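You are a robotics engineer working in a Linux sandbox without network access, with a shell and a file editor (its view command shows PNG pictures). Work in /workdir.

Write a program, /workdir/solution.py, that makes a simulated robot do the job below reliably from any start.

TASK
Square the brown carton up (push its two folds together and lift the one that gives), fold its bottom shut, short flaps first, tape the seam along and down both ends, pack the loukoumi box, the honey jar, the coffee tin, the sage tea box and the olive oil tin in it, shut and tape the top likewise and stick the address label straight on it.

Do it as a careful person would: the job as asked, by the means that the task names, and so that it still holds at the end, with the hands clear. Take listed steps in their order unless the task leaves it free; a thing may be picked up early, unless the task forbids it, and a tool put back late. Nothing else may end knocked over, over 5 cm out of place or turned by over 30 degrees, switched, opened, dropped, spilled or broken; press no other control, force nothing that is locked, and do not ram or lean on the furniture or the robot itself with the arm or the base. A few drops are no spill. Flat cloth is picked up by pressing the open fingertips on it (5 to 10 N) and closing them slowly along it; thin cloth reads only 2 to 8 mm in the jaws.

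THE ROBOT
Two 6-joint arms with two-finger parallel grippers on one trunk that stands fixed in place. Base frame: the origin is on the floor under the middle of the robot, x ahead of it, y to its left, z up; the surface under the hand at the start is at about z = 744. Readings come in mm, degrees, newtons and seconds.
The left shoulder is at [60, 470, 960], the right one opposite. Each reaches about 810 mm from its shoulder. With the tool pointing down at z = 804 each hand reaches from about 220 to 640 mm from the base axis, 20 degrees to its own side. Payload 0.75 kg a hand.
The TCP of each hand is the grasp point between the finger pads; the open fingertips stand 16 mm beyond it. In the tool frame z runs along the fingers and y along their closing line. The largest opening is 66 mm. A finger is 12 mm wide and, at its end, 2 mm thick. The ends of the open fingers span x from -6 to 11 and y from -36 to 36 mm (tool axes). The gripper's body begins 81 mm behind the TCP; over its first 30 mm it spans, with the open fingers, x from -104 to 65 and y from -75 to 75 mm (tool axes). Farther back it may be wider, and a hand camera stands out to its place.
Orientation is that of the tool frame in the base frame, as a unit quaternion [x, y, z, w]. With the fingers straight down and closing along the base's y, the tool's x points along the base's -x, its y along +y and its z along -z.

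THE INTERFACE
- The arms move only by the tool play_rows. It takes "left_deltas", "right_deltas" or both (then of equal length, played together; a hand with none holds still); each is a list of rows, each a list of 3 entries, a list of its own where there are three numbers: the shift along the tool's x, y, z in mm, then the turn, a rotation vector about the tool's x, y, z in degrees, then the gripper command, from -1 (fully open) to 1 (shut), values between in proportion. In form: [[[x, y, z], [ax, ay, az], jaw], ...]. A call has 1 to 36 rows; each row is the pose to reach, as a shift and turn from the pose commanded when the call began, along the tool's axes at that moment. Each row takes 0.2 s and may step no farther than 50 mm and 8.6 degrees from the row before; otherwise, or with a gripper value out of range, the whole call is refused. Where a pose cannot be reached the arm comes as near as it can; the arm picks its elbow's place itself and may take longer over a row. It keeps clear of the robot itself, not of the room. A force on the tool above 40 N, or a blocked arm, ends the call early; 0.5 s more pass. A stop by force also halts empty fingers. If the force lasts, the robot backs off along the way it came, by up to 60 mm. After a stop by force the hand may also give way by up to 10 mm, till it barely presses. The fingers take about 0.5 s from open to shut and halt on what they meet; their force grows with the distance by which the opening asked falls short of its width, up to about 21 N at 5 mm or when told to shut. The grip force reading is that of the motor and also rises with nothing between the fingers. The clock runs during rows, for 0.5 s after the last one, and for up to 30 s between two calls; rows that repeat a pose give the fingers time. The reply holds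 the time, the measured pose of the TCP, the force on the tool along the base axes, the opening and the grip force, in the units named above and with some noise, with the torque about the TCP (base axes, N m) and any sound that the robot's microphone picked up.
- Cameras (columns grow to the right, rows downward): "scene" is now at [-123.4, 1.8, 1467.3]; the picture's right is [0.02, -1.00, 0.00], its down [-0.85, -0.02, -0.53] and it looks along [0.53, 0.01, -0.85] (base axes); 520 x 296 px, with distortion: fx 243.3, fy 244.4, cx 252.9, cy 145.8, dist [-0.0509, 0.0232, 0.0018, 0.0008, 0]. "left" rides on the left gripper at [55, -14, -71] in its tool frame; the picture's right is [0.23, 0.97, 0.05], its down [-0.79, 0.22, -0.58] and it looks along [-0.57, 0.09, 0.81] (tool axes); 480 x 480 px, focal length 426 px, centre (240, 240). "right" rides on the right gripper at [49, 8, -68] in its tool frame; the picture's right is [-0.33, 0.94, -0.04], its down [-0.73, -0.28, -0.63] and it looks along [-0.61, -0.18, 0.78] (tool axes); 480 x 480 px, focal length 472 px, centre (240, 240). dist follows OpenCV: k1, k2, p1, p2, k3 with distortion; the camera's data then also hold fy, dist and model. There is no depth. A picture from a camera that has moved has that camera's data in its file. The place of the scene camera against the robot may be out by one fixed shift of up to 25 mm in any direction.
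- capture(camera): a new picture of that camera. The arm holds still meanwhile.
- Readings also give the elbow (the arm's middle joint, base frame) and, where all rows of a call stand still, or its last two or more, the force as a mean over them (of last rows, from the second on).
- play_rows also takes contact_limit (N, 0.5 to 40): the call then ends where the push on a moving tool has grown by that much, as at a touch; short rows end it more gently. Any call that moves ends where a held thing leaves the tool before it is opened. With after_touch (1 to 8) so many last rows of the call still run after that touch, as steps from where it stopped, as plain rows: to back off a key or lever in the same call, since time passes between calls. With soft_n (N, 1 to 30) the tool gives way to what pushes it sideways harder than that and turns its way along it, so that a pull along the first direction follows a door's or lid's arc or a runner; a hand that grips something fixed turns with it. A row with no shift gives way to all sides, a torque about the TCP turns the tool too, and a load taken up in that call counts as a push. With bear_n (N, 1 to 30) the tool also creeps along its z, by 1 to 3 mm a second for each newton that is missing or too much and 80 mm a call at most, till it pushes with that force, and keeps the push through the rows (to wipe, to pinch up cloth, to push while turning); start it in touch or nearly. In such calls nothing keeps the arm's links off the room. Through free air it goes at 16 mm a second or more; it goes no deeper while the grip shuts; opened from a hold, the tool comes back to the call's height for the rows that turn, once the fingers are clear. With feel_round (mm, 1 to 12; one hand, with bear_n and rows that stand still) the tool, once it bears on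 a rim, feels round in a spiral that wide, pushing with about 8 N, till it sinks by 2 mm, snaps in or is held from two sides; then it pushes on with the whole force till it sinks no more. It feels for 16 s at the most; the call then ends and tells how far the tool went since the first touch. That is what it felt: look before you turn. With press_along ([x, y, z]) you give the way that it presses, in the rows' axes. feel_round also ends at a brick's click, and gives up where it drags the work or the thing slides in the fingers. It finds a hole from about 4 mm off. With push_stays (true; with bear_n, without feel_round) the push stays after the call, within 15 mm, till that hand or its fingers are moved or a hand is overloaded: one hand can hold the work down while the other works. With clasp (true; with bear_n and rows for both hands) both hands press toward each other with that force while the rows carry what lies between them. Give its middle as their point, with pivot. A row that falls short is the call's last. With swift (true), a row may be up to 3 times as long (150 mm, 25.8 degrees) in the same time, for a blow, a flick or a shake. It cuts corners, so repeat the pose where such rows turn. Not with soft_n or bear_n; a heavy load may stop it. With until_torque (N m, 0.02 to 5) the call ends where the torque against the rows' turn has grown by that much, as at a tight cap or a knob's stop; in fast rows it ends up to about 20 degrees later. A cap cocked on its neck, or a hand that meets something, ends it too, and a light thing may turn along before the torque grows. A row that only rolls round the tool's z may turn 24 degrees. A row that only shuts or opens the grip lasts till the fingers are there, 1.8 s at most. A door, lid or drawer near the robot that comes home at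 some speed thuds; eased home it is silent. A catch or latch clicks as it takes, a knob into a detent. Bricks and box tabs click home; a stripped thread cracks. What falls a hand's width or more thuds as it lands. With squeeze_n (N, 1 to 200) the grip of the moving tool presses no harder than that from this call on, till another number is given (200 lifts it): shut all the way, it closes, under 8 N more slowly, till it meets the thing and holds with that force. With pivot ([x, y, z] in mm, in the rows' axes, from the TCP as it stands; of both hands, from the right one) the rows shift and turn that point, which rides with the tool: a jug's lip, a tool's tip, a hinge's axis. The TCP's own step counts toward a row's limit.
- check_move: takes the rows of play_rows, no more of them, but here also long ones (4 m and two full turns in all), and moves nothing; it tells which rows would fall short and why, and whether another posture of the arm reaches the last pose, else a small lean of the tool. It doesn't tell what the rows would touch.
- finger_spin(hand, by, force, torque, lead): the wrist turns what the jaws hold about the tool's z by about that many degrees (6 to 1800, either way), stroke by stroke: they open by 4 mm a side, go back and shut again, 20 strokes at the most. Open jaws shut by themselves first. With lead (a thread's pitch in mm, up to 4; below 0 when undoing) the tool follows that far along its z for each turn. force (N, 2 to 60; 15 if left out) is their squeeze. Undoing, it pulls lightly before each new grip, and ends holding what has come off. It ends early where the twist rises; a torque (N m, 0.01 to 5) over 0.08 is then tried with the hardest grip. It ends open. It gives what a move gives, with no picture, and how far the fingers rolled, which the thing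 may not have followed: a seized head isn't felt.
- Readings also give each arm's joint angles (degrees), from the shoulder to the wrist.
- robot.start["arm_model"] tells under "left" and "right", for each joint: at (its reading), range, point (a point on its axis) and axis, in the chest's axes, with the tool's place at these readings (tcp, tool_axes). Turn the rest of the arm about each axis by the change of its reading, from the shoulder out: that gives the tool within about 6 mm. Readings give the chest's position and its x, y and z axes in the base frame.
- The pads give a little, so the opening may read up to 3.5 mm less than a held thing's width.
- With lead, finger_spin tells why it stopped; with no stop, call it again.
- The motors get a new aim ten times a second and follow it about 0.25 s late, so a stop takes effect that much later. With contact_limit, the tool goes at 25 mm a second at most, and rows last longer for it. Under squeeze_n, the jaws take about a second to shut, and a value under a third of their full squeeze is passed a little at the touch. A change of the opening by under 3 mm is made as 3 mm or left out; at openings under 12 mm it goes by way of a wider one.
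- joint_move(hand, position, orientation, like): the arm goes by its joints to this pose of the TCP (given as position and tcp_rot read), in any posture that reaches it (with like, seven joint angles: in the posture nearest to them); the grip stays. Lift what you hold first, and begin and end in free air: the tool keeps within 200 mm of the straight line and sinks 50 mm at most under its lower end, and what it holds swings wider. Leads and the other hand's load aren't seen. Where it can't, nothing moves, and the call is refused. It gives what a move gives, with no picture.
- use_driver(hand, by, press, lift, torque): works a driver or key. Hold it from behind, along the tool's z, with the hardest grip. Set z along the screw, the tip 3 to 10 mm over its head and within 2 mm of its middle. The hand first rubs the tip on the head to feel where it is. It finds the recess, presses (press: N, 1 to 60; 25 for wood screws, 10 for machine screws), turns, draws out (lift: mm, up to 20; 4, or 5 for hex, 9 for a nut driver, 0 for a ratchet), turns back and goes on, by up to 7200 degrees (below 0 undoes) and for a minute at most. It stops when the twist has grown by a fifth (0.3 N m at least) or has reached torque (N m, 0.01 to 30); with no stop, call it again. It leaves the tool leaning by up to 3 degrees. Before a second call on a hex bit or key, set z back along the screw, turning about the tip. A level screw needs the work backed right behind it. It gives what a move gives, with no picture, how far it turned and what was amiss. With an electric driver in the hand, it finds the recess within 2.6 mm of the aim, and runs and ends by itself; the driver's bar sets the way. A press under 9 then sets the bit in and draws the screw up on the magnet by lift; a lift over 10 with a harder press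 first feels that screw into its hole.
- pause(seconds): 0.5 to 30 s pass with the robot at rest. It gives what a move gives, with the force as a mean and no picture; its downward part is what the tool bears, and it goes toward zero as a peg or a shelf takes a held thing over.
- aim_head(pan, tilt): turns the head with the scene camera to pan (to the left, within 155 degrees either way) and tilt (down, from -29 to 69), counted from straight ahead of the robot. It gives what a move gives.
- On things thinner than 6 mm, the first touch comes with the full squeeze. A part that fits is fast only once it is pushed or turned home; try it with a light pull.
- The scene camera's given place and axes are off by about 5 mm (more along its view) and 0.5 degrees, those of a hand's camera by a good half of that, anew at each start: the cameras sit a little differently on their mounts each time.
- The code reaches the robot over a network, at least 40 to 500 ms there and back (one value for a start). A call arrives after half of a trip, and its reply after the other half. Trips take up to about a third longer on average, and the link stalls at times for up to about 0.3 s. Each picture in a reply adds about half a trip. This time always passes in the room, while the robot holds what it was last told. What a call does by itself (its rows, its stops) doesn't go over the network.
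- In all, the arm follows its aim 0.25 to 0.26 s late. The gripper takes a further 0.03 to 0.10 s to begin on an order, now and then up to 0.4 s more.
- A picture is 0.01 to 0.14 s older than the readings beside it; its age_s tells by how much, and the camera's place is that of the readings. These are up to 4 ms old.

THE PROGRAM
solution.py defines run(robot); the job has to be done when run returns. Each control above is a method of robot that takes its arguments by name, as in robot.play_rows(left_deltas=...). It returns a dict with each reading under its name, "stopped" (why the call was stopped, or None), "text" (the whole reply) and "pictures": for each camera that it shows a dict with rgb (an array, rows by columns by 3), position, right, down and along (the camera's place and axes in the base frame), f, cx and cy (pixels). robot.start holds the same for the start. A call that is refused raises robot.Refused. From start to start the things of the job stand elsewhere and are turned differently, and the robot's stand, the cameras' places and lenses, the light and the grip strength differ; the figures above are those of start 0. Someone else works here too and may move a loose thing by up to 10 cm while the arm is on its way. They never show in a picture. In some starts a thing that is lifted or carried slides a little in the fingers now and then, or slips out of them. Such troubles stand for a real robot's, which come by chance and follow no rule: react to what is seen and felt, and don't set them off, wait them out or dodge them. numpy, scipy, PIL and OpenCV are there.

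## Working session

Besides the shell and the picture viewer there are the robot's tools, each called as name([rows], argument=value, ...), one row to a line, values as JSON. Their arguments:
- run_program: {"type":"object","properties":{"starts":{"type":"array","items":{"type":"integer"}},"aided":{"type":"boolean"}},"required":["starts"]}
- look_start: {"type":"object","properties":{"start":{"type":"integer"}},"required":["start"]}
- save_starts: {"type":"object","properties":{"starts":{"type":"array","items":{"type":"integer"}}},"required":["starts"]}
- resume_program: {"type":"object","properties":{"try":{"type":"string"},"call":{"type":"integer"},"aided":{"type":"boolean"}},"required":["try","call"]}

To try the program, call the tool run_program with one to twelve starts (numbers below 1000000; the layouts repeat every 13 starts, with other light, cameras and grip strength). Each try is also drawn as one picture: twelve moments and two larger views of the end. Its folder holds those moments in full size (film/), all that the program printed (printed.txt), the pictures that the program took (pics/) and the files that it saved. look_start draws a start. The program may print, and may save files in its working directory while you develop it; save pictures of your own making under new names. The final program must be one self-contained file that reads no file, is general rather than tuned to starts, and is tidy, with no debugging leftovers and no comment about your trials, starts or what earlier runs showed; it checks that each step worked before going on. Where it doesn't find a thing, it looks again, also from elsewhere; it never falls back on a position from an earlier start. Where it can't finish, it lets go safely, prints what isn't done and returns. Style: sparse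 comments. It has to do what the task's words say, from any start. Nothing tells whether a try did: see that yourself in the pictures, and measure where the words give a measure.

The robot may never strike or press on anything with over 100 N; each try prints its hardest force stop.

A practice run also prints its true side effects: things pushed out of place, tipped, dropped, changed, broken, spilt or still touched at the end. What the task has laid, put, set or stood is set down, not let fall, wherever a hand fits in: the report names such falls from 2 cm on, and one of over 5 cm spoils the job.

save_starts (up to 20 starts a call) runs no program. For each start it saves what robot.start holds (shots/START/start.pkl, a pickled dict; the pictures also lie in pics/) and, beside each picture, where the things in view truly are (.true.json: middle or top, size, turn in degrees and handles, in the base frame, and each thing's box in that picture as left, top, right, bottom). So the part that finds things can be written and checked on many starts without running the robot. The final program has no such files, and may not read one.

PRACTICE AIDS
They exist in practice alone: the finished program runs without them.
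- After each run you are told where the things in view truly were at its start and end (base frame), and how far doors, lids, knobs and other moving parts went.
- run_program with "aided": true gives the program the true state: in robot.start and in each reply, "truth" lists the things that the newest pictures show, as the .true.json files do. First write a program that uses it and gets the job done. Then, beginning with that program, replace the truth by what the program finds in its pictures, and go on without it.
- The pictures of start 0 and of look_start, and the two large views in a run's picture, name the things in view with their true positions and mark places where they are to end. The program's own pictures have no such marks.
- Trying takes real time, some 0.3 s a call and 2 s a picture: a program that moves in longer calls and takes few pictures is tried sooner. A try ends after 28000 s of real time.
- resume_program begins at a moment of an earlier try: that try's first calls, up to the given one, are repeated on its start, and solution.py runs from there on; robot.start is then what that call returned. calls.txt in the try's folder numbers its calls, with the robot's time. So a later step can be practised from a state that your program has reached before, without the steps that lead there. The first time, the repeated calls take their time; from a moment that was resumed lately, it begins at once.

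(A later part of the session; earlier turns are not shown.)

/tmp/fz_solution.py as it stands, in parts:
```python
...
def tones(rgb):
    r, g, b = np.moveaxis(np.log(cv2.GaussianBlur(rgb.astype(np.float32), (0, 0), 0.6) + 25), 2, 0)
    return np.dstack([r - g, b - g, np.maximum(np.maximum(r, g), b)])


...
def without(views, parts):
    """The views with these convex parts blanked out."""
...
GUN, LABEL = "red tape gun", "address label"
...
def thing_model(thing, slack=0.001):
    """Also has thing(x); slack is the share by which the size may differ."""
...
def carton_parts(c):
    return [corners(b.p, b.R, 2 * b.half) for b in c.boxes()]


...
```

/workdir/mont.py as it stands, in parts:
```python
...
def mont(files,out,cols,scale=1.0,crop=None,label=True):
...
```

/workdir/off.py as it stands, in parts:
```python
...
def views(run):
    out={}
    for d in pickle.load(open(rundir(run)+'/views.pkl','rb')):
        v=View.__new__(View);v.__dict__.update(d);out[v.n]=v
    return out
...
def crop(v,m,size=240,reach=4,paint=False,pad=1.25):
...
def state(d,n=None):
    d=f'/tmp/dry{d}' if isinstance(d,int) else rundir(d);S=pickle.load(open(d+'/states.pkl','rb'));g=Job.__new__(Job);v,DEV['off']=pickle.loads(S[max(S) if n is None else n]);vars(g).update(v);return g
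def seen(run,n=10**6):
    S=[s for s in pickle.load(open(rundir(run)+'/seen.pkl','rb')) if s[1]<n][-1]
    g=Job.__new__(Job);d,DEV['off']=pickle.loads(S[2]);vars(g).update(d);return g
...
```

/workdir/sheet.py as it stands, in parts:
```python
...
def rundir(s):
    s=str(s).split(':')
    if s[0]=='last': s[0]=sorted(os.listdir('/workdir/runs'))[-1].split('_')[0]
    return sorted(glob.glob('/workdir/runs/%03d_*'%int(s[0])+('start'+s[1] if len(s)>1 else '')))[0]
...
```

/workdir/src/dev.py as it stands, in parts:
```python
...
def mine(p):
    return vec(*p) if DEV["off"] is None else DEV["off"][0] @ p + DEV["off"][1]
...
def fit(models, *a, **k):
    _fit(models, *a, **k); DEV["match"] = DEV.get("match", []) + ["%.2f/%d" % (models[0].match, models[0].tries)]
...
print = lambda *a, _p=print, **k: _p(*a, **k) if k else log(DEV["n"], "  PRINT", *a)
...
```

```bash
cd /workdir && cat src/fit.py && cat src/dev.py
```

```text
# ---------------------------------------------------------------- fitting shapes to pictures

# Log red/green, log blue/green and log brightness, counted from the table's: means, then spreads.
PAINTS = {"table": (0, 0, -.1, .045, .05, .3), "brown": (.38, -.55, 0, .075, .14, .5),
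          "orange": (.62, -.95, .1, .09, .26, .5), "red": (1.1, -.15, -.2, .24, .2, .6),
          "pink": (.5, -.05, .3, .12, .06, .5), "gold": (.23, -.55, .4, .06, .2, .3),
          "yellow": (.27, -1.3, .3, .08, .2, .5), "green": (-.3, -.5, -.6, .15, .2, .6),
          "white": (.11, -.1, .6, .04, .055, .17), "glare": (.03, -.1, .68, .05, .09, .1),
          "maroon": (.65, -.05, -.9, .16, .11, .3), "steel": (.13, -.11, .2, .035, .075, .22)}


def tones(rgb):
    r, g, b = np.moveaxis(np.log(cv2.GaussianBlur(rgb.astype(np.float32), (0, 0), 0.6) + 25), 2, 0)
    return np.dstack([r - g, b - g, np.maximum(np.maximum(r, g), b)])


def painted(view, paints):
    """For each pixel, how likely it has one of these paints."""
    def unlike(paint):
        mean, spread = np.float32(PAINTS[paint]).reshape(2, 3)
        off = view.tones - mean
        lost = cut * np.maximum(np.minimum(-off[..., 0], 0.35 - off[..., 2]), 0)
        return (((off + lost[..., None] * np.float32([1, 0, 1])) / spread) ** 2).sum(2)

    if paints not in view.maps:
        cut = view.rgb[..., 0] > 249    # over-exposed red is truly brighter
        rival = 10 if "table" in paints else np.minimum(unlike("table"), 10)
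        view.maps[paints] = 0.5 + 0.5 * np.tanh((rival - np.min([unlike(p) for p in paints], 0)) / 4)
        view.maps[paints][(view.rgb.min(2) > 249) & ("glare" in paints)] = 1
    return view.maps[paints]


def pick(image, pixels):
    """The image's values at an array of pixels; zero outside."""
    flat = np.clip(pixels, -9, 9999).reshape(-1, 1, 2).astype(np.float32)
    parts = [cv2.remap(image.astype(np.float32, copy=False), flat[k:k + 30000], None, cv2.INTER_LINEAR)
             for k in range(0, len(flat), 30000)]
    return np.concatenate(parts).reshape(*pixels.shape[:-1], *image.shape[2:])


def corners(p, R, size, sides=4):
    """The corners of a box or, with more sides, of a cylinder."""
    a = (np.arange(2 * sides) + 0.5) * 360 / sides
    ring = np.column_stack([cosd(a), sind(a)]) * (2 ** 0.5 if sides == 4 else 1.01)
    return p + (np.column_stack([ring, np.repeat([-1, 1], sides)]) * np.asarray(size) / 2) @ R.T


class Model:
    """shape(x) gives the corners of convex parts; x is expected within spread of its first value."""

    covered = False    # whether the last part is unpainted and in front of the others

    def __init__(self, shape, x, spread, *paints):
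        self.shape, self.paints, self.spread = shape, paints, vec(*spread)
        self.x, self.mean = vec(*x), vec(*x)
        self.hits = self.tries = 0

    @property
    def match(self):
        return self.hits / (self.tries + 3)

    def points(self, x):
        return np.vstack(self.shape(x))


def outline(view, parts, covered=False):
    """Places on the outline, as weights of the corners, and their outward normals."""
    mask, first, spans, pixels = np.zeros(view.free.shape, np.uint8), 0, [], view.project(np.vstack(parts))
    for part in parts:
        u = pixels[first:first + len(part)]
        if ((part - view.p) @ view.R[:, 2]).min() > 25:
            cover = covered and part is parts[-1]
            hull = cv2.convexHull(u.astype(np.float32), clockwise=cover, returnPoints=False)[:, 0]
            cv2.fillConvexPoly(mask, u[hull].round().astype(np.int32), 1 - cover)
            ends = np.r_[0, np.cumsum(np.linalg.norm(u[np.roll(hull, -1)] - u[hull], axis=1))]
            at = np.interp(np.arange(1, ends[-1], 6 if view.hand else 1.5), ends, np.arange(len(ends)))
            k = at.astype(int)
            spans += zip(first + hull[k], first + np.roll(hull, -1)[k], at - k)
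        first += len(part)
    if not spans:
        return np.zeros((0, first)), np.zeros((0, 2))
    i, j, t = map(np.array, zip(*spans))
    way = pixels[j] - pixels[i]
    at, normal = pixels[i] + t[:, None] * way, way[:, ::-1] * [1, -1] / np.linalg.norm(way, axis=1, keepdims=True)
    ok = (pick(mask, at + 2 * normal) < 0.2) & (pick(view.free, at) > 0.99) & (pick(mask, at - 2 * normal) >= 0.8 * covered)
    every = np.eye(first)
    return every[i[ok]] * (1 - t[ok, None]) + every[j[ok]] * t[ok, None], normal[ok]


def edges(view, model, reach):
    """Where the paint ends, within reach (mm) of the outline: corner weights, normals, pixels, places tried."""
    parts = model.shape(model.x)
    weights, normal = outline(view, parts, model.covered)
    if not len(normal):
        return weights, normal, normal, 0
    points = np.vstack(parts)
    at = weights @ view.project(points)
    n = int(np.clip(reach * view.focal[0] / norm(points.mean(0) - view.p), 2, 60)) + 4
    steps, rows = np.arange(-n, n + 1.0), np.arange(len(at))
    line = at[:, None] + steps[:, None] * normal[:, None]
    paint, free = pick(painted(view, model.paints), line), pick(view.free, line)
    drop = cv2.filter2D(paint, -1, np.float32([[1, 1, 1, 0, -1, -1, -1]]) / 3) * cv2.erode(free, np.ones((1, 7)))
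    run = np.cumsum((paint - 0.35) * free, 1)
    beyond = (np.maximum.accumulate(run[:, ::-1], 1)[:, ::-1] - run) / n
    best = 4 + (drop * (1 - 0.4 * (steps / n) ** 2) - 2 * beyond)[:, 4:-4].argmax(1)
    near = pick(view.rgb, line[rows[:, None], best[:, None] + np.arange(-4, 5)])
    slope = np.maximum(np.einsum("nkc,nc->nk", near[:, :-2] - near[:, 2:], near[:, 1] - near[:, -2]), 0)
    peak = 1 + slope[:, 1:-1].argmax(1)
    a, b, c = (slope[rows, peak + k] for k in (-1, 0, 1))
    offset = steps[best] + peak - 3 + np.clip((c - a) / np.maximum(4 * b - 2 * a - 2 * c, 1), -1, 1)
    ok = (drop - beyond)[rows, best] > 0.42
    return weights[ok], normal[ok], (at + offset[:, None] * normal)[ok], len(at)


def fit(models, views, reaches=(14, 10, 7, 5, 3, 3), cameras=None):
    """Fits the models' outlines; cameras, if given, is refined along with them."""
    sizes = np.cumsum([0] + [len(m.x) for m in models])
    own = sizes[-1]
    for reach in reaches:
        H = np.diag(np.r_[np.concatenate([m.spread ** -2 for m in models]), np.zeros(len(cameras.x) if cameras else 0)])
        g = np.r_[np.concatenate([(m.x - m.mean) / m.spread ** 2 for m in models]), np.zeros(len(H) - own)]
        if cameras:
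            H[own:, own:], g[own:] = cameras.sure, cameras.sure @ (cameras.x - cameras.mean)
        nudged = [cameras.nudged(v) if cameras else ([], []) for v in views]
        for m, first in zip(models, sizes):
            points = m.points(m.x)
            moved = np.array([m.points(m.x + 0.01 * e) for e in np.eye(len(m.x))])
            m.hits = m.tries = 0
            for v, (columns, others) in zip(views, nudged):
                weights, normal, seen, tries = edges(v, m, reach)
                u = v.project(points)
                r = ((weights @ u - seen) * normal).sum(1)
                rates = np.array([*v.project(moved.reshape(-1, 3)).reshape(len(m.x), -1, 2),
                                  *[o.project(points) for o in others]]) - u
                J = 100 * ((weights @ rates) * normal).sum(2)
                zoom = v.focal[0] / np.linalg.norm(weights @ points - v.p, axis=1)
                w = (0.5 if v.hand else 2) / (1 + (r / (0.5 + 0.25 * reach * zoom)) ** 2) / (1 if cameras else 1 + zoom ** 3)
                k = np.r_[first:first + len(m.x), own + np.array(columns, int)]
                H[np.ix_(k, k)] += (J * w) @ J.T
                g[k] += (J * w) @ r
                m.hits, m.tries = m.hits + (np.abs(r) < 0.7 + 1.5 * zoom).sum(), m.tries + tries
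        step = -np.linalg.solve(H, g)
        for m, first in zip(models, sizes):
            m.x = m.x + step[first:first + len(m.x)]
        if cameras:
            cameras.x = cameras.x + step[own:]
            cameras.place(views)


def likely_places(model, views, xs, ys, turns):
    """Values of x, which begins with place and yaw, at which the model has more of its paint than around."""
    shifts, shares = grid(xs, ys), []
    for turn in turns:
        parts = model.shape(model.x + turn * (np.arange(len(model.x)) == 2))
        inner = np.vstack([p.mean(0) + k * (p[::1 + len(p) // 9] - p.mean(0))
                           for p in parts for k in ((0.7,) if np.ptp(p, axis=0).max() < 350 else (0.3, 0.6, 0.8, 0.93))])
        places = (np.column_stack([shifts, np.zeros(len(shifts))])[:, None] + inner).reshape(-1, 3)
        yes, count = 0, 0.5 * len(inner)
        for v in views:
            u = v.project(places).reshape(len(shifts), -1, 2)
            yes = yes + pick(v.free * painted(v, model.paints), u).sum(1) * (1 if v.hand else 2)
            count = count + pick(0.3 + 0.7 * v.free, u).sum(1) * (1 if v.hand else 2)
        shares.append(yes / count)
    share = np.max(shares, 0).reshape(len(xs), -1).astype(np.float32)
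    span = int(1.5 * np.ptp(inner[:, :2], axis=0).max() / (xs[1] - xs[0])) | 1
    merit = (share - 0.7 * cv2.morphologyEx(share, cv2.MORPH_OPEN, np.ones((span, span)))).ravel()
    while merit.max() > 0.05:
        k = merit.argmax()
        merit[np.linalg.norm(shifts - shifts[k], axis=1) < 35] = 0
        yield model.x + np.r_[shifts[k], turns[np.argmax(shares, 0)[k]], np.zeros(len(model.x) - 3)]


def find(model, views, xs, ys, turns=(0,), spins=(0,), reaches=(26, 20, 14, 10, 7, 5, 3)):
    """Fits the model at the likeliest places, in each of the spins, till its outline is there."""
    best = copy(model)
    for _, x in zip(range(8), likely_places(model, views, xs, ys, turns)):
        for spin in spins:
            m = copy(model)
            m.x = m.mean = x + spin * (np.arange(len(x)) == 2)
            fit([m], views, reaches)
            best = max(best, m, key=lambda k: k.match - 0.002 * norm((k.x - k.mean) / k.spread) ** 2)
        if best.match > 0.55:
            break
    return best


def without(views, parts):
    """The views with these convex parts blanked out."""
    views = [copy(v) for v in views]
    for v in views:
        mask = np.zeros(v.free.shape, np.uint8)
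        for part in parts:
            if ((part - v.p) @ v.R[:, 2]).min() > 10:
                cv2.fillConvexPoly(mask, cv2.convexHull(v.project(part).round().astype(np.int32)), 1)
        v.free = v.free & (cv2.dilate(mask, np.ones((3, 3))) == 0)
    return views


def grid(*axes):
    return np.array(list(product(*axes)), float)


class Cameras:
    """Both arms' trims, then the scene camera's shift and turn."""

    def __init__(self, trims, covariance):
        self.x = self.mean = np.r_[trims.ravel(), np.zeros(6)]
        self.sure = np.diag(np.r_[np.tile(SPREAD, 2), [15.0] * 3, [0.5] * 3] ** -2)
        self.sure[:-6, :-6] = 0.7 * self.sure[:-6, :-6] + 0.3 * np.linalg.inv(covariance)

    def columns(self, hand):
        n = len(SPREAD)
        return np.arange(*{"left": (0, n), "right": (n, 2 * n), None: (2 * n, 2 * n + 6)}[hand])

    def place(self, views):
        for v in views:
            v.place(self.x[self.columns(v.hand)])

    def nudged(self, view):
        k = self.columns(view.hand)
        return k, [copy(view).place(self.x[k] + 0.01 * e) for e in np.eye(len(k))]


# Usual size and paints.
GOODS = {"loukoumi box": ((100, 52, 33), "pink"), "honey jar": ((53, 53, 64), "gold", "orange"),
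         "coffee tin": ((55, 55, 72), "red", "maroon", "steel", "white", "glare"), "sage tea box": ((62, 42, 70), "yellow"),
         "olive oil tin": ((52, 34, 72), "green")}
GUN, LABEL = "red tape gun", "address label"
# In the gun's own axes: toward the nose, toward the roll's side and up, from the table under its middle.
HANDLE, ROLLER = vec(-92, -16.5, 29), vec(138, -52, 29)
GUN_PLATE = vec(*[(*at, z) for at in ((-37, -35), (-37, 22), (62, 20), (147, -47), (142, -60)) for z in (0, 4)])
GUN_BLOCKS = [((35, 5), (112, 120, 58)), ((115, -40), (80, 55, 58)), ((-88, -16.5), (134, 26, 34))]
GUN_BALLS = [(138, -52, 15, 14), (138, -52, 43, 14), (35, 8.5, 29, 56), (95, -30, 29, 30), (-40, -16.5, 29, 18)]
USUAL_HANG = (-5, 2, 4, 0)
FRINGE = 1.7    # by which things are larger than their paint


def gun_parts(p, R):
    return [corners(p + R @ vec(35, 8.5, 29), R, (108, 108, 48), 24), corners(p + R @ vec(-90, -16.5, 29), R, (125, 20, 27))]


def hanging(across, along, swing, droop=0):
    """The gun's origin and axes in those of the tool that holds it."""
    R = expm(vec(droop, swing, 0)) @ np.column_stack([Z, Y, -X])
    return vec(across, 0, along) - R @ HANDLE, R


def thing_model(thing, slack=0.001):
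    """Also has thing(x); slack is the share by which the size may differ."""
    def moved(x):
        size = x[[3, 3 if thing.round else 4, 5]]
        if thing.name not in GOODS:
            return thing.at((*x[:2], thing.p[2] + x[5] - thing.size[2]), x[2])
        return Thing(thing.name, (*x[:2], thing.p[2] + (x[5] - thing.size[2]) / 2), 0 if thing.round else x[2], size,
                     thing.toppled)

    def shape(x):
        t = moved(x)
        if t.name == GUN:
            return gun_parts(t.p - 29 * Z, turn_z(t.yaw))
        if t.toppled and t.name in CYLINDERS:
            return [corners(t.p, turn_z(t.yaw) @ turn_y(90), t.size[::-1] - FRINGE, 20)]
        return [corners(t.p, turn_z(t.yaw), t.size - FRINGE * (t.name in GOODS), 20 if t.round else 4)]

    spread = slack * (thing.size if thing.name in GOODS else np.full(3, 60))
    paints = {GUN: ("orange", "red"), LABEL: ("white", "glare")}.get(thing.name) or GOODS[thing.name][1:]
    model = Model(shape, [*thing.p[:2], thing.yaw, *thing.size], [30, 30, 30, *spread], *paints)
    model.thing = moved
    return model


def leaflet_model(table):
    def shape(x):
        R = turn_z(x[2]) @ turn_y(29)
        return [corners(vec(*x[:2], table) + 151 * R[:, 2], R, (2, 420, 302))]

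    return Model(shape, [0, 0, 0], [40, 40, 20], "white")


def carton_parts(c):
    return [corners(b.p, b.R, 2 * b.half) for b in c.boxes()]


def carton_model(c, opening, flaps=(0.1,) * 4, height=0.02):
    """Also has carton(x); opening and flaps are how far these may differ from c."""
    def carton(x):
        k = c.but({(wall, HEAD): x[5 + wall] for wall in range(4)}, x[4])
        return k.moved(k.middle + x[[0, 1, 3]], turn_z(x[2]))

    model = Model(lambda x: carton_parts(carton(x)),
                  [0, 0, 0, 0, c.opening, *[c.flaps[wall, HEAD] for wall in range(4)]],
                  [30, 30, 15, height, opening, *flaps], "brown")
    model.carton = carton
    return model


import pickle, json, os, time, traceback, glob
np.set_printoptions(precision=1, suppress=True, linewidth=190)
LOG = open("log.txt", "w")
REC, VIEWS, TRUTH, STATES, SEEN = [], [], {}, {}, []
DEV = dict(n=0, moved=0, off=None, t0=time.time())
DRY = os.getcwd().startswith("/tmp/dry")
def log(*a): print(*a, file=LOG, flush=True)
def ff(a): return " ".join("%.0f" % k for k in np.atleast_1d(a)).replace("-0", "0")
_call, _look, _check = Rig.call, Sight.look, Rig.check
def dev_call(self, name, **kw):
    DEV["n"] += 1
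    r = _call(self, name, **kw)
    for t in r.get("truth", []) if name == "capture" else []:
        TRUTH[t["name"]] = dict(t, n=DEV["n"])
    if name != "capture":
        DEV["moved"] = DEV["n"]
        REC.append(dict(n=DEV["n"], f=name, kw=kw, r={k: v for k, v in r.items() if k not in ("truth", "text")}))
        if r.get("stopped") or r.get("heard"): log(DEV["n"], "  !!", r.get("stopped") or "", r.get("heard") or "")
    return r
def dev_check(self, reply, arms):
    for a in arms:
        log(DEV["n"], a.name[0], "p", a.p.round(), "e", a.p - a.aim.p, logm(a.R @ a.aim.R.T), "q", a.q.round(), "F", a.force.round(), "w", a.width)
        REC[-1][a.name] = dict(q=a.q, true_q=a.true_q, aim_q=a.aim_q, sent=a.sent, p=a.p, R=a.R, aim=(a.aim.p, a.aim.R, a.aim.push), trail=a.trail)
    _check(self, reply, arms)
def fresh(): return {k: t for k, t in TRUTH.items() if t["n"] >= DEV["moved"]}
def dev_look(self, arm=None):
    v = _look(self, arm)
    v.n, v.truth = DEV["n"], fresh()
    VIEWS.append(dict(vars(v), tones=None, maps={}))
    log(DEV["n"], "pic", arm.name if arm else "scene")
    return v
Rig.call, Sight.look, Rig.check = dev_call, dev_look, dev_check
NAMES = dict(front=FRONT, right=RIGHT, back=BACK, left=LEFT)
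def true_carton(guess, truth=None):
    pts, flaps, opening = {}, {}, None
    for k, t in (truth or fresh()).items():
        w = k.split()
        if w[1:2] != ["carton"] or w[-1] == "inside": continue
        key = FRONT if len(w) == 2 else NAMES[w[2]] if w[3] == "wall" else (NAMES[w[2]], HEAD if w[3] == "bottom" else FOOT)
        pts[key] = mine(t["centre"])
        if isinstance(key, tuple): flaps[key] = t["now"]
        elif key: opening = 180 - t["now"] if key == BACK else t["now"]
    if len(pts) < 3 or opening is None: return None
    B = Carton(np.zeros(3), np.eye(3), opening).but(flaps).boards()
    m, w = np.array([B[k].p for k in pts]), np.array(list(pts.values()))
    R = Rotation.align_vectors(w - w.mean(0), m - m.mean(0))[0].as_matrix()
    c = Carton(w.mean(0) - R @ m.mean(0), R, opening, {k: flaps.get(k, np.nan) for k in guess.flaps})
    return max([c, c.half_turned(), c.upended(), c.upended().half_turned()], key=lambda k: np.trace(k.R.T @ guess.R))
def mine(p):
    return vec(*p) if DEV["off"] is None else DEV["off"][0] @ p + DEV["off"][1]
def tell(c):
    if c is None: return "-"
    return f"({ff(c.middle)}) y{c.yaw:.0f} t{np.degrees(np.arccos(min(1, abs(c.R[2]).max()))):.0f} o{c.opening:.0f} H[{ff([c.flaps[w,HEAD] for w in range(4)])}]"
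def diff(c, t):
    if t is None: return ""
    return f"({ff(c.middle - t.middle)}) y{c.yaw - t.yaw:.1f} o{c.opening - t.opening:.0f} H[{ff([c.flaps[w,HEAD] - t.flaps[w,HEAD] for w in range(4)])}]"
_fit = fit
def fit(models, *a, **k):
    _fit(models, *a, **k); DEV["match"] = DEV.get("match", []) + ["%.2f/%d" % (models[0].match, models[0].tries)]
def state(g): return pickle.dumps(({k: v for k, v in vars(g).items() if k != "robot"} | dict(sights=[]), DEV["off"]))
def real(g): return not isinstance(g, Rehearsal)
def wrapped(cls, name, after=None, keep=False):
    old = getattr(cls, name)
    def new(g, *a, **k):
        if not real(g): return old(g, *a, **k)
        n = DEV["n"]
        if keep:
            STATES.setdefault(n, state(g)); log(f"== {n} {name} {' '.join(x if isinstance(x, str) else ff(x) for x in a if isinstance(x, (str, int, float, np.ndarray)))} {time.time() - DEV['t0']:.0f}s")
        else: SEEN.append((name, n, state(g), pickle.dumps(a))); DEV["match"] = []
        r = None
        try:
            r = old(g, *a, **k); return r
        except Trouble as e:
            DEV.get("last") is e or log(DEV["n"], "  TROUBLE", name, e); DEV["last"] = e; raise
        finally:
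            if after: after(g, r, *a)
    setattr(cls, name, new)
def ms(): m = DEV["match"]; return " ".join(m[:1] + sorted(m[1:])[-1:])
def after_survey(g, r):
    k = [k for k in g.things if k in TRUTH]
    if len(k) > 2:
        m, w = np.array([TRUTH[n]["centre"] for n in k]), np.array([g.things[n].p for n in k])
        R = turn_z(logm(Rotation.align_vectors((w - w.mean(0)) * [1, 1, 0], (m - m.mean(0)) * [1, 1, 0])[0].as_matrix())[2])
        DEV["off"] = R, w.mean(0) - R @ m.mean(0); log("   found", len(k), "off", ff((w - m).mean(0)), "worst", ff(np.abs(w - m @ R.T - DEV["off"][1]).max(0)), "C", diff(g.carton, true_carton(g.carton, TRUTH)))
def after_carton(g, r, *a): log("   C", DEV["n"], tell(g.carton), ms(), "err", diff(g.carton, true_carton(g.carton)))
def after_thing(g, r, name):
    t = fresh().get(name); log("   T", DEV["n"], name, r and ff(r.p), r and r.toppled and "toppled %s y%.0f" % (ff(r.size), r.yaw) or "", ms(), t and r and "err " + ff(r.p - mine(t["centre"])) + " tilt %s" % t["tilt"])
def after_confirm(g, r, arm, th, *a):
    t = fresh().get(th.name); log("   conf", DEV["n"], r is not None and ff(r), ms(), t and "true " + ff(mine(t["centre"]) - th.p))
def true_roller(g):
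    t = fresh().get(GUN)
    if not t: return None
    R = g.right; c, h = R.R.T @ (mine(t['centre']) - R.p), R.R.T @ (mine(t['handles'][0]) - R.p)
    u = unit((c - h) * [1, 0, 1]); G = np.column_stack([u, Y, np.cross(u, Y)])
    return h - G @ vec(-96, -16.5, 29) + G @ ROLLER
def after_gun(g, r):
    t = true_roller(g); log("   G", DEV["n"], ff(g.gun[0] + g.gun[1] @ ROLLER), ms(), t is not None and "true " + ff(t))
def spy(g):
    if DRY or not TRUTH or not SPY: return
    g.look(); k = true_carton(g.carton); s = tell(k); t = fresh().get(GUN)
    if g.gun and k and t:
        cc, h = mine(t['centre']), mine(t['handles'][0]); a, n = k.R[:, 0], k.R[:, 2]
        r = rot(n, -18.3) @ unit(cc - h) * 236.5 + h - k.middle - 64.5 * Z; u = rot(n, -10) @ unit(cc - h)
        s += ' roller s %.0f z %.0f o %.0f lean %.0f' % (r @ a, r[2], r @ n, np.degrees(np.arctan2(-u @ a, -u[2])))
    elif k: s += " tips " + " | ".join(ff((a.tip - k.middle) @ k.R) for a in g.arms)
    log("   spy", DEV["n"], s, "F", ff(g.left.force), "|", ff(g.right.force))
def inside(g, *a):
    if not DRY and TRUTH: g.look()
    c = true_carton(g.carton) or g.carton
    log("   in", *[f"{k[:3]}({ff(((mine(t['centre']) - c.middle) @ c.R)[[0, 2]])}) y{wrap(t['yaw'] - c.yaw, 180):.0f} t{t['tilt']:.0f} z{t['foot_top_z'][0] - g.table:.0f}" for k, t in fresh().items() if k in GOODS and norm(t["centre"] - c.middle) < 150])
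Job.spy, SPY, Job.debug = spy, True, lambda g, *a: real(g) and log("   dbg", *[x if isinstance(x, str) else ff(x) for x in a])
if DRY:
    expect = lambda h, w: h or w.startswith(("missed", "the ")) or (_ for _ in ()).throw(Trouble(w))
    for k in ("see_carton", "see_thing", "see_gun", "confirm", "check_carton", "check_thing"): setattr(Sight, k, getattr(Rehearsal, k))
    Taping.check_strip = Rehearsal.check_strip; Labelling.see_label = Rehearsal.see_label; Sight.find_carton = Rehearsal.see_carton
    def dry_survey(g):
        seed = os.environ.get("FUZZ")
        if not seed: vars(g).update(pickle.load(open(f"/workdir/cal/g{os.environ['ST']}.pkl", "rb")))
        else:
            r = np.random.default_rng(int(seed)); F = open("/workdir/cal/fuzz.txt").read().split(); f = F[int(seed) % len(F)]
            v = pickle.loads(pickle.load(open(f, "rb"))[61])[0]; w = pickle.loads(pickle.load(open(r.choice(F), "rb"))[61])[0]
            vars(g).update(v, left=w["left"], right=w["right"], arms=w["arms"])
            name = r.choice([*GOODS, *GOODS, GUN]); t = g.things[name]; del g.room[name]
            for _ in range(200):
                p = t.p + r.uniform(70, 100) * turn_z(r.uniform(0, 360))[:, 0]
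                if min(g.room_at(p), distance(p, g.carton.boxes())) > min(t.size[0], 220) / 2 + 15: break
            else: p = t.p
            g.note(t.at(p, t.yaw + r.uniform(-20, 20) * (not t.round))); log("FUZZ", f.split("/")[-2], name, ff(t.p[:2]), "to", ff(p[:2]))
            for a in g.arms: g.robot.put(a.name, *a.sent, np.insert(a.q, 2, 0).tolist())
        [g.park(a) for a in g.arms]
    Sight.survey = dry_survey
else:
    for k, f in dict(see_carton=after_carton, find_carton=after_carton, see_thing=after_thing, confirm=after_confirm, see_gun=after_gun).items(): wrapped(Sight, k, f)
for k, f in dict(survey=after_survey, drag=None, unfold=None, lock=None, stand_up=None, lay_over=None, slide=None, pack=inside, bring_near=None, stand_again=None, draw_out=None, fold_left_flap=None,
                 fold_flaps=None, square_up=None, at_best_spot=None, shut=None, tape_other_end=None, fill=None, address=None, lay_strip=None, take_label=None, lay_label=None, seek=None, let_go=None).items(): wrapped(Job, k, f, True)
_choose, _travel = Planner.choose, Planner.travel
def dev_choose(self, arm, options, *a, **k):
    w, q = _choose(self, arm, options, *a, **k); z = w[-1].R[:, 2]
    if real(self): DEV[tuple(q[0])] = ("   chose", arm.name[0], options.index(w), "of", len(options), "score %.1f gap %.1f" % self.rating, "tilt %.0f toward %.0f" % (np.degrees(np.arccos(min(1, -z[2]))), heading(z)), q[-1].round())
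    return w, q
def dev_travel(self, arm, goal, *a, **k):
    if tuple(goal) in DEV: log(*DEV.pop(tuple(goal)))
    _travel(self, arm, goal, *a, **k)
Planner.choose, Planner.travel = dev_choose, dev_travel
_play = Rig.play
def dev_play(self, rows, options):
    n = DEV.get("slow")
    if not n or sys._getframe(1).f_code.co_name == "travel": return _play(self, rows, options)
    for k in range(0, len(next(iter(rows.values()))) - 1, n):
        _play(self, {a: r[k:k + n + 1] for a, r in rows.items()}, options); spy(self)
        for a in DEV.get("cams", ""): self.look(self.left if a == "l" else self.right)
Rig.play = dev_play
import sys, types
for _k in (Arm, Way, Box, Carton, Thing, Cameras):
    _k.__module__ = "off"; setattr(sys.modules.setdefault("off", types.ModuleType("off")), _k.__name__, _k)
def restore(robot, run, call):
    d = glob.glob(f"/workdir/runs/{run}")[0]; g = Job.__new__(Job)
    STATES.update({k: v for k, v in pickle.load(open(d + "/states.pkl", "rb")).items() if k <= call})
    v, DEV["off"] = pickle.loads(STATES[call]); vars(g).update(v, robot=robot); DEV["n"] = DEV["moved"] = call
    for a in g.arms:
        if DRY: robot.put(a.name, *a.sent, np.insert(a.q, 2, 0).tolist())
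        else: a.read(robot.start)
    TRUTH["x"] = dict(n=-1)
    return g
print = lambda *a, _p=print, **k: _p(*a, **k) if k else log(DEV["n"], "  PRINT", *a)
def run(robot):
    try:
        g = main(robot)
        STATES[DEV["n"]] = state(g); log(f"== {DEV['n']} end {time.time() - DEV['t0']:.0f}s")
    except Exception:
        e = traceback.format_exc().split("\n"); log("FAIL " + " > ".join(k for k in (l.split(" in ")[-1] for l in e if l.startswith("  File")) if k not in "run main <lambda> new at_best_spot dev_play dev_check move_both <genexpr> dev_choose dev_travel".split()), e[-2])
    for k, v in dict(rec=REC, views=VIEWS, states=STATES, seen=SEEN).items(): pickle.dump(v, open(k + ".pkl", "wb"))
```

```bash
cd /workdir && cat > t1.py <<'E'
from off import *
ims=[]
for run,n,name in (('109:171',425,'sage tea box'),('109:171',245,GUN),('109:174',231,GUN),('109:176',194,GUN),('109:176',309,GUN)):
    V=views(run); g=seen(run,n)
    S=pickle.load(open(rundir(run)+'/states.pkl','rb'));k=min(k for k in S if k>=n);g=state(run,k)
    vs=[V[k] for k in (n-2,n-1,n) if k in V]
    for v in vs: v.tones=tones(v.rgb)-g.blue[v.hand]
    vs=without(vs,carton_parts(g.carton))
    m=thing_model(g.things[name]);fit([m],vs,(12,8,5))
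    t=vs[0].truth.get(name)
    print(run,n,[(v.n,v.hand) for v in vs],'%.2f'%m.match,m.tries,(m.x-m.mean)[:3],t and mine(t['centre'])-g.things[name].p)
    for v in vs:
        for p in (False,True):
            c=crop(v,m,paint=p,pad=2)
            if c is not None: ims.append(c)
mont(ims,'v/a.png',6,1)
E
python3 t1.py; ./lr 109:171 225 250
```

```text
109:171 425 [(425, None)] 0.65 14 [ 5.3 10.9 18.3] [ 0.5  0.2 -0.1]
109:171 245 [(243, None), (244, 'left'), (245, 'right')] 0.68 214 [ 3.3 -5.1  1.1] [ 2.6 -4.3 -1.5]
109:174 231 [(230, None), (231, 'right')] 0.64 203 [ 0.7 -6.1 -1.1] [ 2.5 -5.4  2. ]
109:176 194 [(193, None), (194, 'right')] 0.69 230 [6.6 0.4 1.3] [ 6.6 -0.6 -0.7]
109:176 309 [(308, None), (309, 'right')] 0.60 215 [ 7.  -0.9  0.5] [ 6.4 -1.1 -0. ]
 C 225 (466 -149 879) y-161 t0 o87 H[90 90 90 90] 0.75/440 err (-1 -1 0) y-0.2 o-1 H[0 0 0 0]
== 225 slide 465 -150 778 69 713s
 chose l 6 of 12 score -2.0 gap 16.1 tilt 40 toward -52 [59 27 78 -8 35 12]
226 l p [429 -21 966] e [1.8 0.2 -0.1] F [-9 10 -2] w 65.5
 chose r 0 of 12 score -1.0 gap 7.8 tilt 3 toward 128 [23 38 49 3 94 -105]
227 r p [504 -279 982] e [-1.2 -0.3 1 ] F [14 6 2] w 65.9
 dbg still 81 265 0 -1 0
229 l p [386 -43 968] e [-0.2 -1 1.8] F [0 -1 -5] w 65.5
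229 r p [543 -259 983] e [-1.5 0.7 1.2] F [-16 -7 -5] w 65.9
 C 232 (465 -148 879) y-142 t0 o87 H[90 90 90 90] 0.76/343 err (-1 -1 0) y-0.1 o-1 H[0 0 0 nan]
== 232 slide 465 -150 778 50 728s
 chose l 37 of 72 score -4.0 gap 35.3 tilt 40 toward -69 [51 21 89 20 34 -30]
233 l p [502 18 967] e [0.3 0.5 0.2] F [-13 9 -2] w 65.5
 chose r 0 of 72 score -1.1 gap 38.0 tilt 3 toward 101 [19 16 84 3 79 -83]
234 r p [413 -312 980] e [0.1 -0.7 -0.9] F [10 5 1] w 65.9
 dbg still 76 284 0 -1 0
236 l p [387 1 947] e [-0.2 -0.9 2.3] F [1 -2 -7] w 65.5
236 r p [554 -291 960] e [-0.2 1.3 0.4] F [1 -0 -5] w 65.9
237 l p [384 4 968] e [-0.8 -0.3 1.6] F [1 -1 -6] w 65.5
237 r p [555 -294 982] e [-1.3 0.7 0.4] F [-16 -4 -5] w 65.9
 C 240 (465 -148 879) y-93 t0 o88 H[90 90 90 90] 0.77/479 err (0 -1 0) y-0.1 o0 H[0 0 0 0]
== 240 lay_strip 744s
 T 241 red tape gun 643 -547 778 0.85/86 None
 chose r 21 of 75 score -4.6 gap 40.5 tilt 38 toward 16 [-23 21 107 49 31 -78]
242 r p [567 -587 867] e [-0.3 -0.8 -0.2] F [12 -4 -4] w 65.9
245 TROUBLE lay_strip the red tape gun has moved
== 245 let_go 751s
246 l p [384 4 968] e [-0.9 -0.3 1.7] F [1 -1 -6] w 65.5
247 r p [567 -587 867] e [-0.2 -0.7 -0 ] F [12 -3 -4] w 65.9
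 chose l 0 of 1 score -0.5 gap 167.1 tilt 0 toward -180 [-2 -17 111 0 85 -2]
248 l p [329 481 1040] e [-1.4 1.1 0 ] F [7 -1 2] w 65.5
 chose r 0 of 1 score -0.5 gap 170.4 tilt 0 toward -180 [-2 -17 112 0 85 -2]
249 r p [331 -480 1040] e [0.8 0.4 -0.3] F [8 1 2] w 65.9
 chose l 11 of 270 score -3.4 gap 33.4 tilt 70 toward -70 [40 7 105 90 29 70]
250 l p [412 54 1067] e [-0.1 -2 0.1] F [-5 4 2] w 65.5
```

View /workdir/v/a.png

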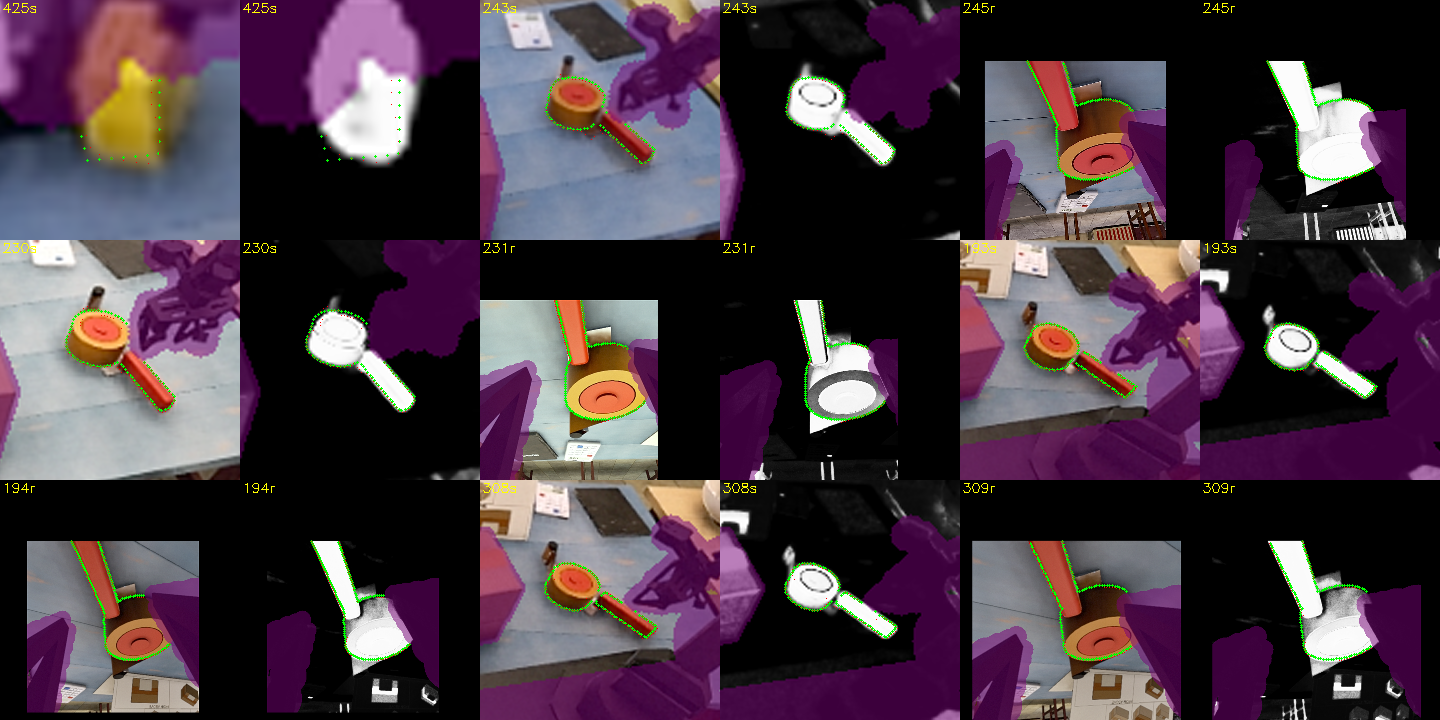

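```bash
cd /workdir && Q=1 ./lr 109:176 140 170 175; echo; Q=1 ./lr 109:178 440 492 175 | grep -v -e 'l p \[3[23][0-9] 4' -e 'r p \[3[23][0-9] -4' -e '0 of 1 '
```

```text
140 l p [402 -143 1033] e [-0.3 -1.6 0 ] q [57 42 47 28 40 57] F [1 -2 -7] w 0.0
140 r p [348 -333 1040] e [0.2 -1 -1 ] q [7 -26 130 39 55 98] F [0 0 -5] w 65.5
 C 143 (374 -247 875) y-86 t0 o89 H[46 82 51 88] 0.79/536 err (-1 -1 0) y0.0 o0 H[-1 -6 -2 0]
== 143 lay_strip 448s
 T 144 red tape gun 360 -615 773 0.82/108 None
 chose r 9 of 75 score -5.5 gap 28.4 tilt 31 toward 29 [-63 4 132 40 54 -119]
145 r p [298 -667 864] e [-1.1 0.4 -1 ] q [-48 3 129 16 49 -83] F [0 -0 3] w 65.5
148 r p [299 -669 821] e [0.1 -1 0.8] q [-48 10 131 19 40 -87] F [2 -2 4] w 65.5
149 r p [299 -669 780] e [0 -0.9 0.5] q [-48 17 132 24 33 -93] F [1 -2 3] w 65.5
150 r p [299 -668 780] e [-0.2 -0.7 0 ] q [-48 17 132 24 33 -92] F [1 -2 5] w 21.6
151 r p [299 -667 934] e [0.1 0.3 -1.6] q [-67 -0 129 49 70 -119] F [0 -0 -10] w 21.6
152 r p [298 -668 1025] e [-0.6 -0.5 -0.3] q [-40 -9 107 0 84 -65] F [-6 6 -9] w 21.6
 G 154 -4 -36 230 0.52/202 true -16 -36 231
 chose l 7 of 18 score -1.5 gap 24.6 tilt 60 toward -86 [57 42 68 64 28 104]
155 l p [364 -143 1016] e [-2 -0.3 -2.3] q [57 38 61 48 33 124] F [-2 0 3] w 65.8
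 dbg still 79 222 1 -1 0
157 l p [368 -143 937] e [1.6 0.1 -1.3] q [57 43 68 65 26 104] F [2 -4 12] w 65.8
 C 159 (376 -247 875) y-86 t0 o89 H[90 90 90 90] 0.84/296 err (0 0 0) y-0.5 o0 H[0 nan 0 0]
160 r p [377 -320 1178] e [0.1 0.7 0.4] q [4 -4 81 39 103 13] F [0 -0 0] w 21.6
 G 162 -15 -36 231 0.68/201 true -15 -35 233
163 r p [382 -320 1149] e [-0.1 1.4 0.3] q [4 -2 84 39 103 9] F [2 0 1] w 21.6
164 !! rip
164 r p [382 -321 1144] e [0.3 -0.1 -0.3] q [4 -2 85 39 102 8] F [6 -1 10] w 21.6
165 r p [382 -321 1144] e [0.3 -0.1 -0.1] q [4 -2 85 39 102 8] F [6 -1 11] w 21.6
166 r p [382 -322 1143] e [0.5 1.1 -0.5] q [4 -2 85 38 102 8] F [5 -0 8] w 21.6
167 !! rip
167 r p [384 -356 1144] e [-0.6 2 -0.8] q [-2 -2 84 38 106 4] F [-7 1 -4] w 21.6
168 !! rip, rip, rip
168 r p [393 -469 1148] e [-0.4 2.6 0.1] q [-18 4 76 34 118 -9] F [-9 5 -3] w 21.6
 spy 169 (376 -246 876) y-85 t0 o88 H[90 90 90 90] roller s 111 z 0 o -1 lean 37 F 3 -3 14 | -9 5 -3
169 TROUBLE lay_strip there is no room for the right hand (-inf mm)
== 169 let_go 511s
170 l p [368 -143 937] e [1.5 0.2 -1.6] q [57 43 68 65 26 104] F [3 -3 13] w 65.8

 C 440 (392 -149 783) y-94 t0 o90 H[-1 2 2 90] 0.83/425 err (-1 -1 0) y0.3 o-0 H[0 2 1 -17]
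 chose r 0 of 6 score -6.0 gap 49.5 tilt 42 toward 117 [18 27 106 48 64 74]
441 r p [462 -335 927] e [0.6 0.1 -0.6] q [4 21 97 35 75 41] F [-10 -0 -1] w 66.0
442 r p [459 -341 923] e [-0.1 0.9 -1.4] q [4 25 93 31 82 65] F [-10 0 -0] w 66.0
 dbg still 93 238 0 0 0
444 r p [449 -314 892] e [1.2 -0.3 2 ] q [7 26 97 33 75 63] F [3 -0 4] w 66.0
445 r p [452 -233 836] e [-2 -1.8 -2.2] q [12 40 97 57 72 46] F [1 0 15] w 66.0
 spy 446 (393 -149 783) y-95 t0 o90 H[-1 99 1 107] tips -109 -17 -42 | 67 -45 61 F 4 -3 7 | 1 0 15
447 r p [394 -227 858] e [7.5 -6.1 0.5] q [20 22 113 46 55 51] F [-3 -4 7] w 62.3
448 r p [392 -223 856] e [6 1.9 7.9] q [21 26 107 41 63 72] F [-5 -1 18] w 65.6
 spy 449 (393 -149 783) y-95 t0 o90 H[-1 90 90 107] tips -109 -17 -43 | 65 -61 0 F 4 -4 7 | -5 -1 18
450 l p [356 -14 890] e [-0 -0.9 -0.3] q [52 30 89 37 36 36] F [1 -1 -7] w 66.0
 chose l 38 of 256 score -5.7 gap 3.0 tilt 35 toward -79 [50 49 60 24 42 47]
451 l p [442 -62 878] e [1.5 1.3 2.4] q [49 49 55 24 49 52] F [-10 11 0] w 0.0
452 l p [431 -60 848] e [0.3 2.5 0.1] q [50 49 60 25 44 51] F [-2 5 18] w 0.0
453 r p [408 -265 923] e [0.5 2 2.8] q [15 20 101 35 76 80] F [0 1 -6] w 66.0
 C 456 (392 -149 783) y-95 t0 o90 H[-2 90 90 90] 0.94/353 err (-1 0 0) y0.2 o-1 H[-1 0 0 0]
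 chose r 1 of 6 score -5.5 gap 17.5 tilt 40 toward 64 [25 11 132 80 24 54]
457 r p [308 -264 892] e [-0 -1.6 -0.1] q [19 -3 150 84 40 50] F [1 -1 4] w 66.0
 dbg still 90 278 0 1 0
459 r p [317 -229 862] e [-1.4 -0.5 -2 ] q [27 6 147 99 37 40] F [-5 -4 3] w 66.0
460 r p [316 -232 839] e [-1.7 -1.1 -1.7] q [22 18 149 111 53 18] F [-3 -1 16] w 65.3
 spy 461 (393 -149 783) y-95 t0 o90 H[-1 98 90 90] tips -83 -53 33 | 75 -48 -67 F -3 4 18 | -3 -1 16
462 !! stopped in row 21 (right hand):  at 40 N
462 r p [360 -233 861] e [-27.2 -3.2 0.2] q [12 30 120 67 74 122] F [-1 -1 5] w 31.7
462 TROUBLE fold_flaps the arm was stopped in row 21 (right hand):  at 40 N
== 462 let_go 1161s
463 l p [432 -62 849] e [1.7 0.7 0.7] q [50 49 60 25 44 51] F [0 2 4] w 0.0
464 l p [432 -65 852] e [1.6 -2.1 3.9] q [50 49 60 25 44 51] F [6 -7 14] w 9.7
465 l p [424 -34 935] e [-0.8 0.8 -2.9] q [49 38 64 23 52 54] F [6 -8 -5] w 12.0
466 r p [359 -232 864] e [-0.5 0.9 2.5] q [12 30 120 67 74 121] F [3 -1 -0] w 32.2
467 r p [359 -231 867] e [-1.1 2 5.6] q [13 29 120 67 75 122] F [4 -0 1] w 43.6
468 r p [379 -300 913] e [0.5 1.4 -0 ] q [2 23 117 57 84 129] F [-0 -0 -6] w 44.3
 chose l 10 of 270 score -3.5 gap 38.5 tilt 77 toward -60 [55 1 121 -13 -20 -169]
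472 l p [447 227 1017] e [0.2 1.1 -2.8] q [33 -5 117 -8 22 -101] F [1 1 3] w 65.5
473 l p [341 40 1051] e [0.8 0.3 -2.9] q [55 2 121 -14 -18 -164] F [2 -1 4] w 65.5
 chose r 13 of 270 score -0.7 gap 37.5 tilt 6 toward 77 [24 -13 106 5 84 -71]
475 r p [332 -334 1055] e [-0.4 2.7 -0.3] q [27 -13 106 -3 83 -70] F [-7 -4 -5] w 66.0
477 l p [432 355 1015] e [0.2 -3.3 1 ] q [19 -10 114 -4 50 -57] F [2 0 -5] w 65.5
 C 480 (393 -149 783) y-95 t0 o90 H[32 79 50 81] 0.89/847 0.93/824 err (0 0 0) y-0.0 o0 H[0 -7 -1 nan]
== 480 fold_flaps 1203s
 chose l 98 of 256 score -11.5 gap -1.4 tilt 45 toward -80 [49 46 71 45 31 -154]
481 l p [496 17 930] e [-2.3 -1.7 1.9] q [39 39 65 31 50 -119] F [-10 9 -0] w 0.0
482 l p [466 -66 894] e [-2.7 -2.9 2.1] q [46 49 57 37 43 -140] F [-9 11 2] w 0.0
483 l p [436 -56 847] e [5.2 4.2 0.5] q [48 46 71 46 33 -151] F [2 2 17] w 0.0
 C 485 (392 -150 783) y-94 t0 o91 H[34 90 90 90] 0.92/306 err (-1 -1 0) y0.3 o0 H[2 0 0 0]
 chose r 2 of 6 score -15.0 gap 6.6 tilt 38 toward 77 [21 13 127 64 34 65]
486 r p [313 -271 893] e [-1.7 -0.6 -0.1] q [13 1 144 71 50 55] F [2 -0 4] w 66.0
 dbg still 93 264 0 0 0
488 r p [319 -233 865] e [0.2 1.8 -0.8] q [22 9 142 83 45 48] F [-5 -3 3] w 66.0
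489 r p [317 -237 841] e [-1.7 -0.1 -0.4] q [17 20 144 94 56 27] F [-2 -2 17] w 64.7
 spy 490 (393 -150 783) y-95 t0 o90 H[32 97 90 90] tips -85 -53 39 | 79 -51 -68 F 2 1 16 | -2 -2 17
491 !! stopped in row 21 (right hand):  at 40 N
491 r p [366 -240 864] e [-22.7 -5.8 1.2] q [10 34 119 70 81 115] F [-1 -2 4] w 30.8
491 TROUBLE fold_flaps the arm was stopped in row 21 (right hand):  at 40 N
== 491 let_go 1238s
492 l p [437 -57 847] e [5.7 3.5 1 ] q [48 46 71 46 32 -151] F [4 -2 2] w 0.0
```

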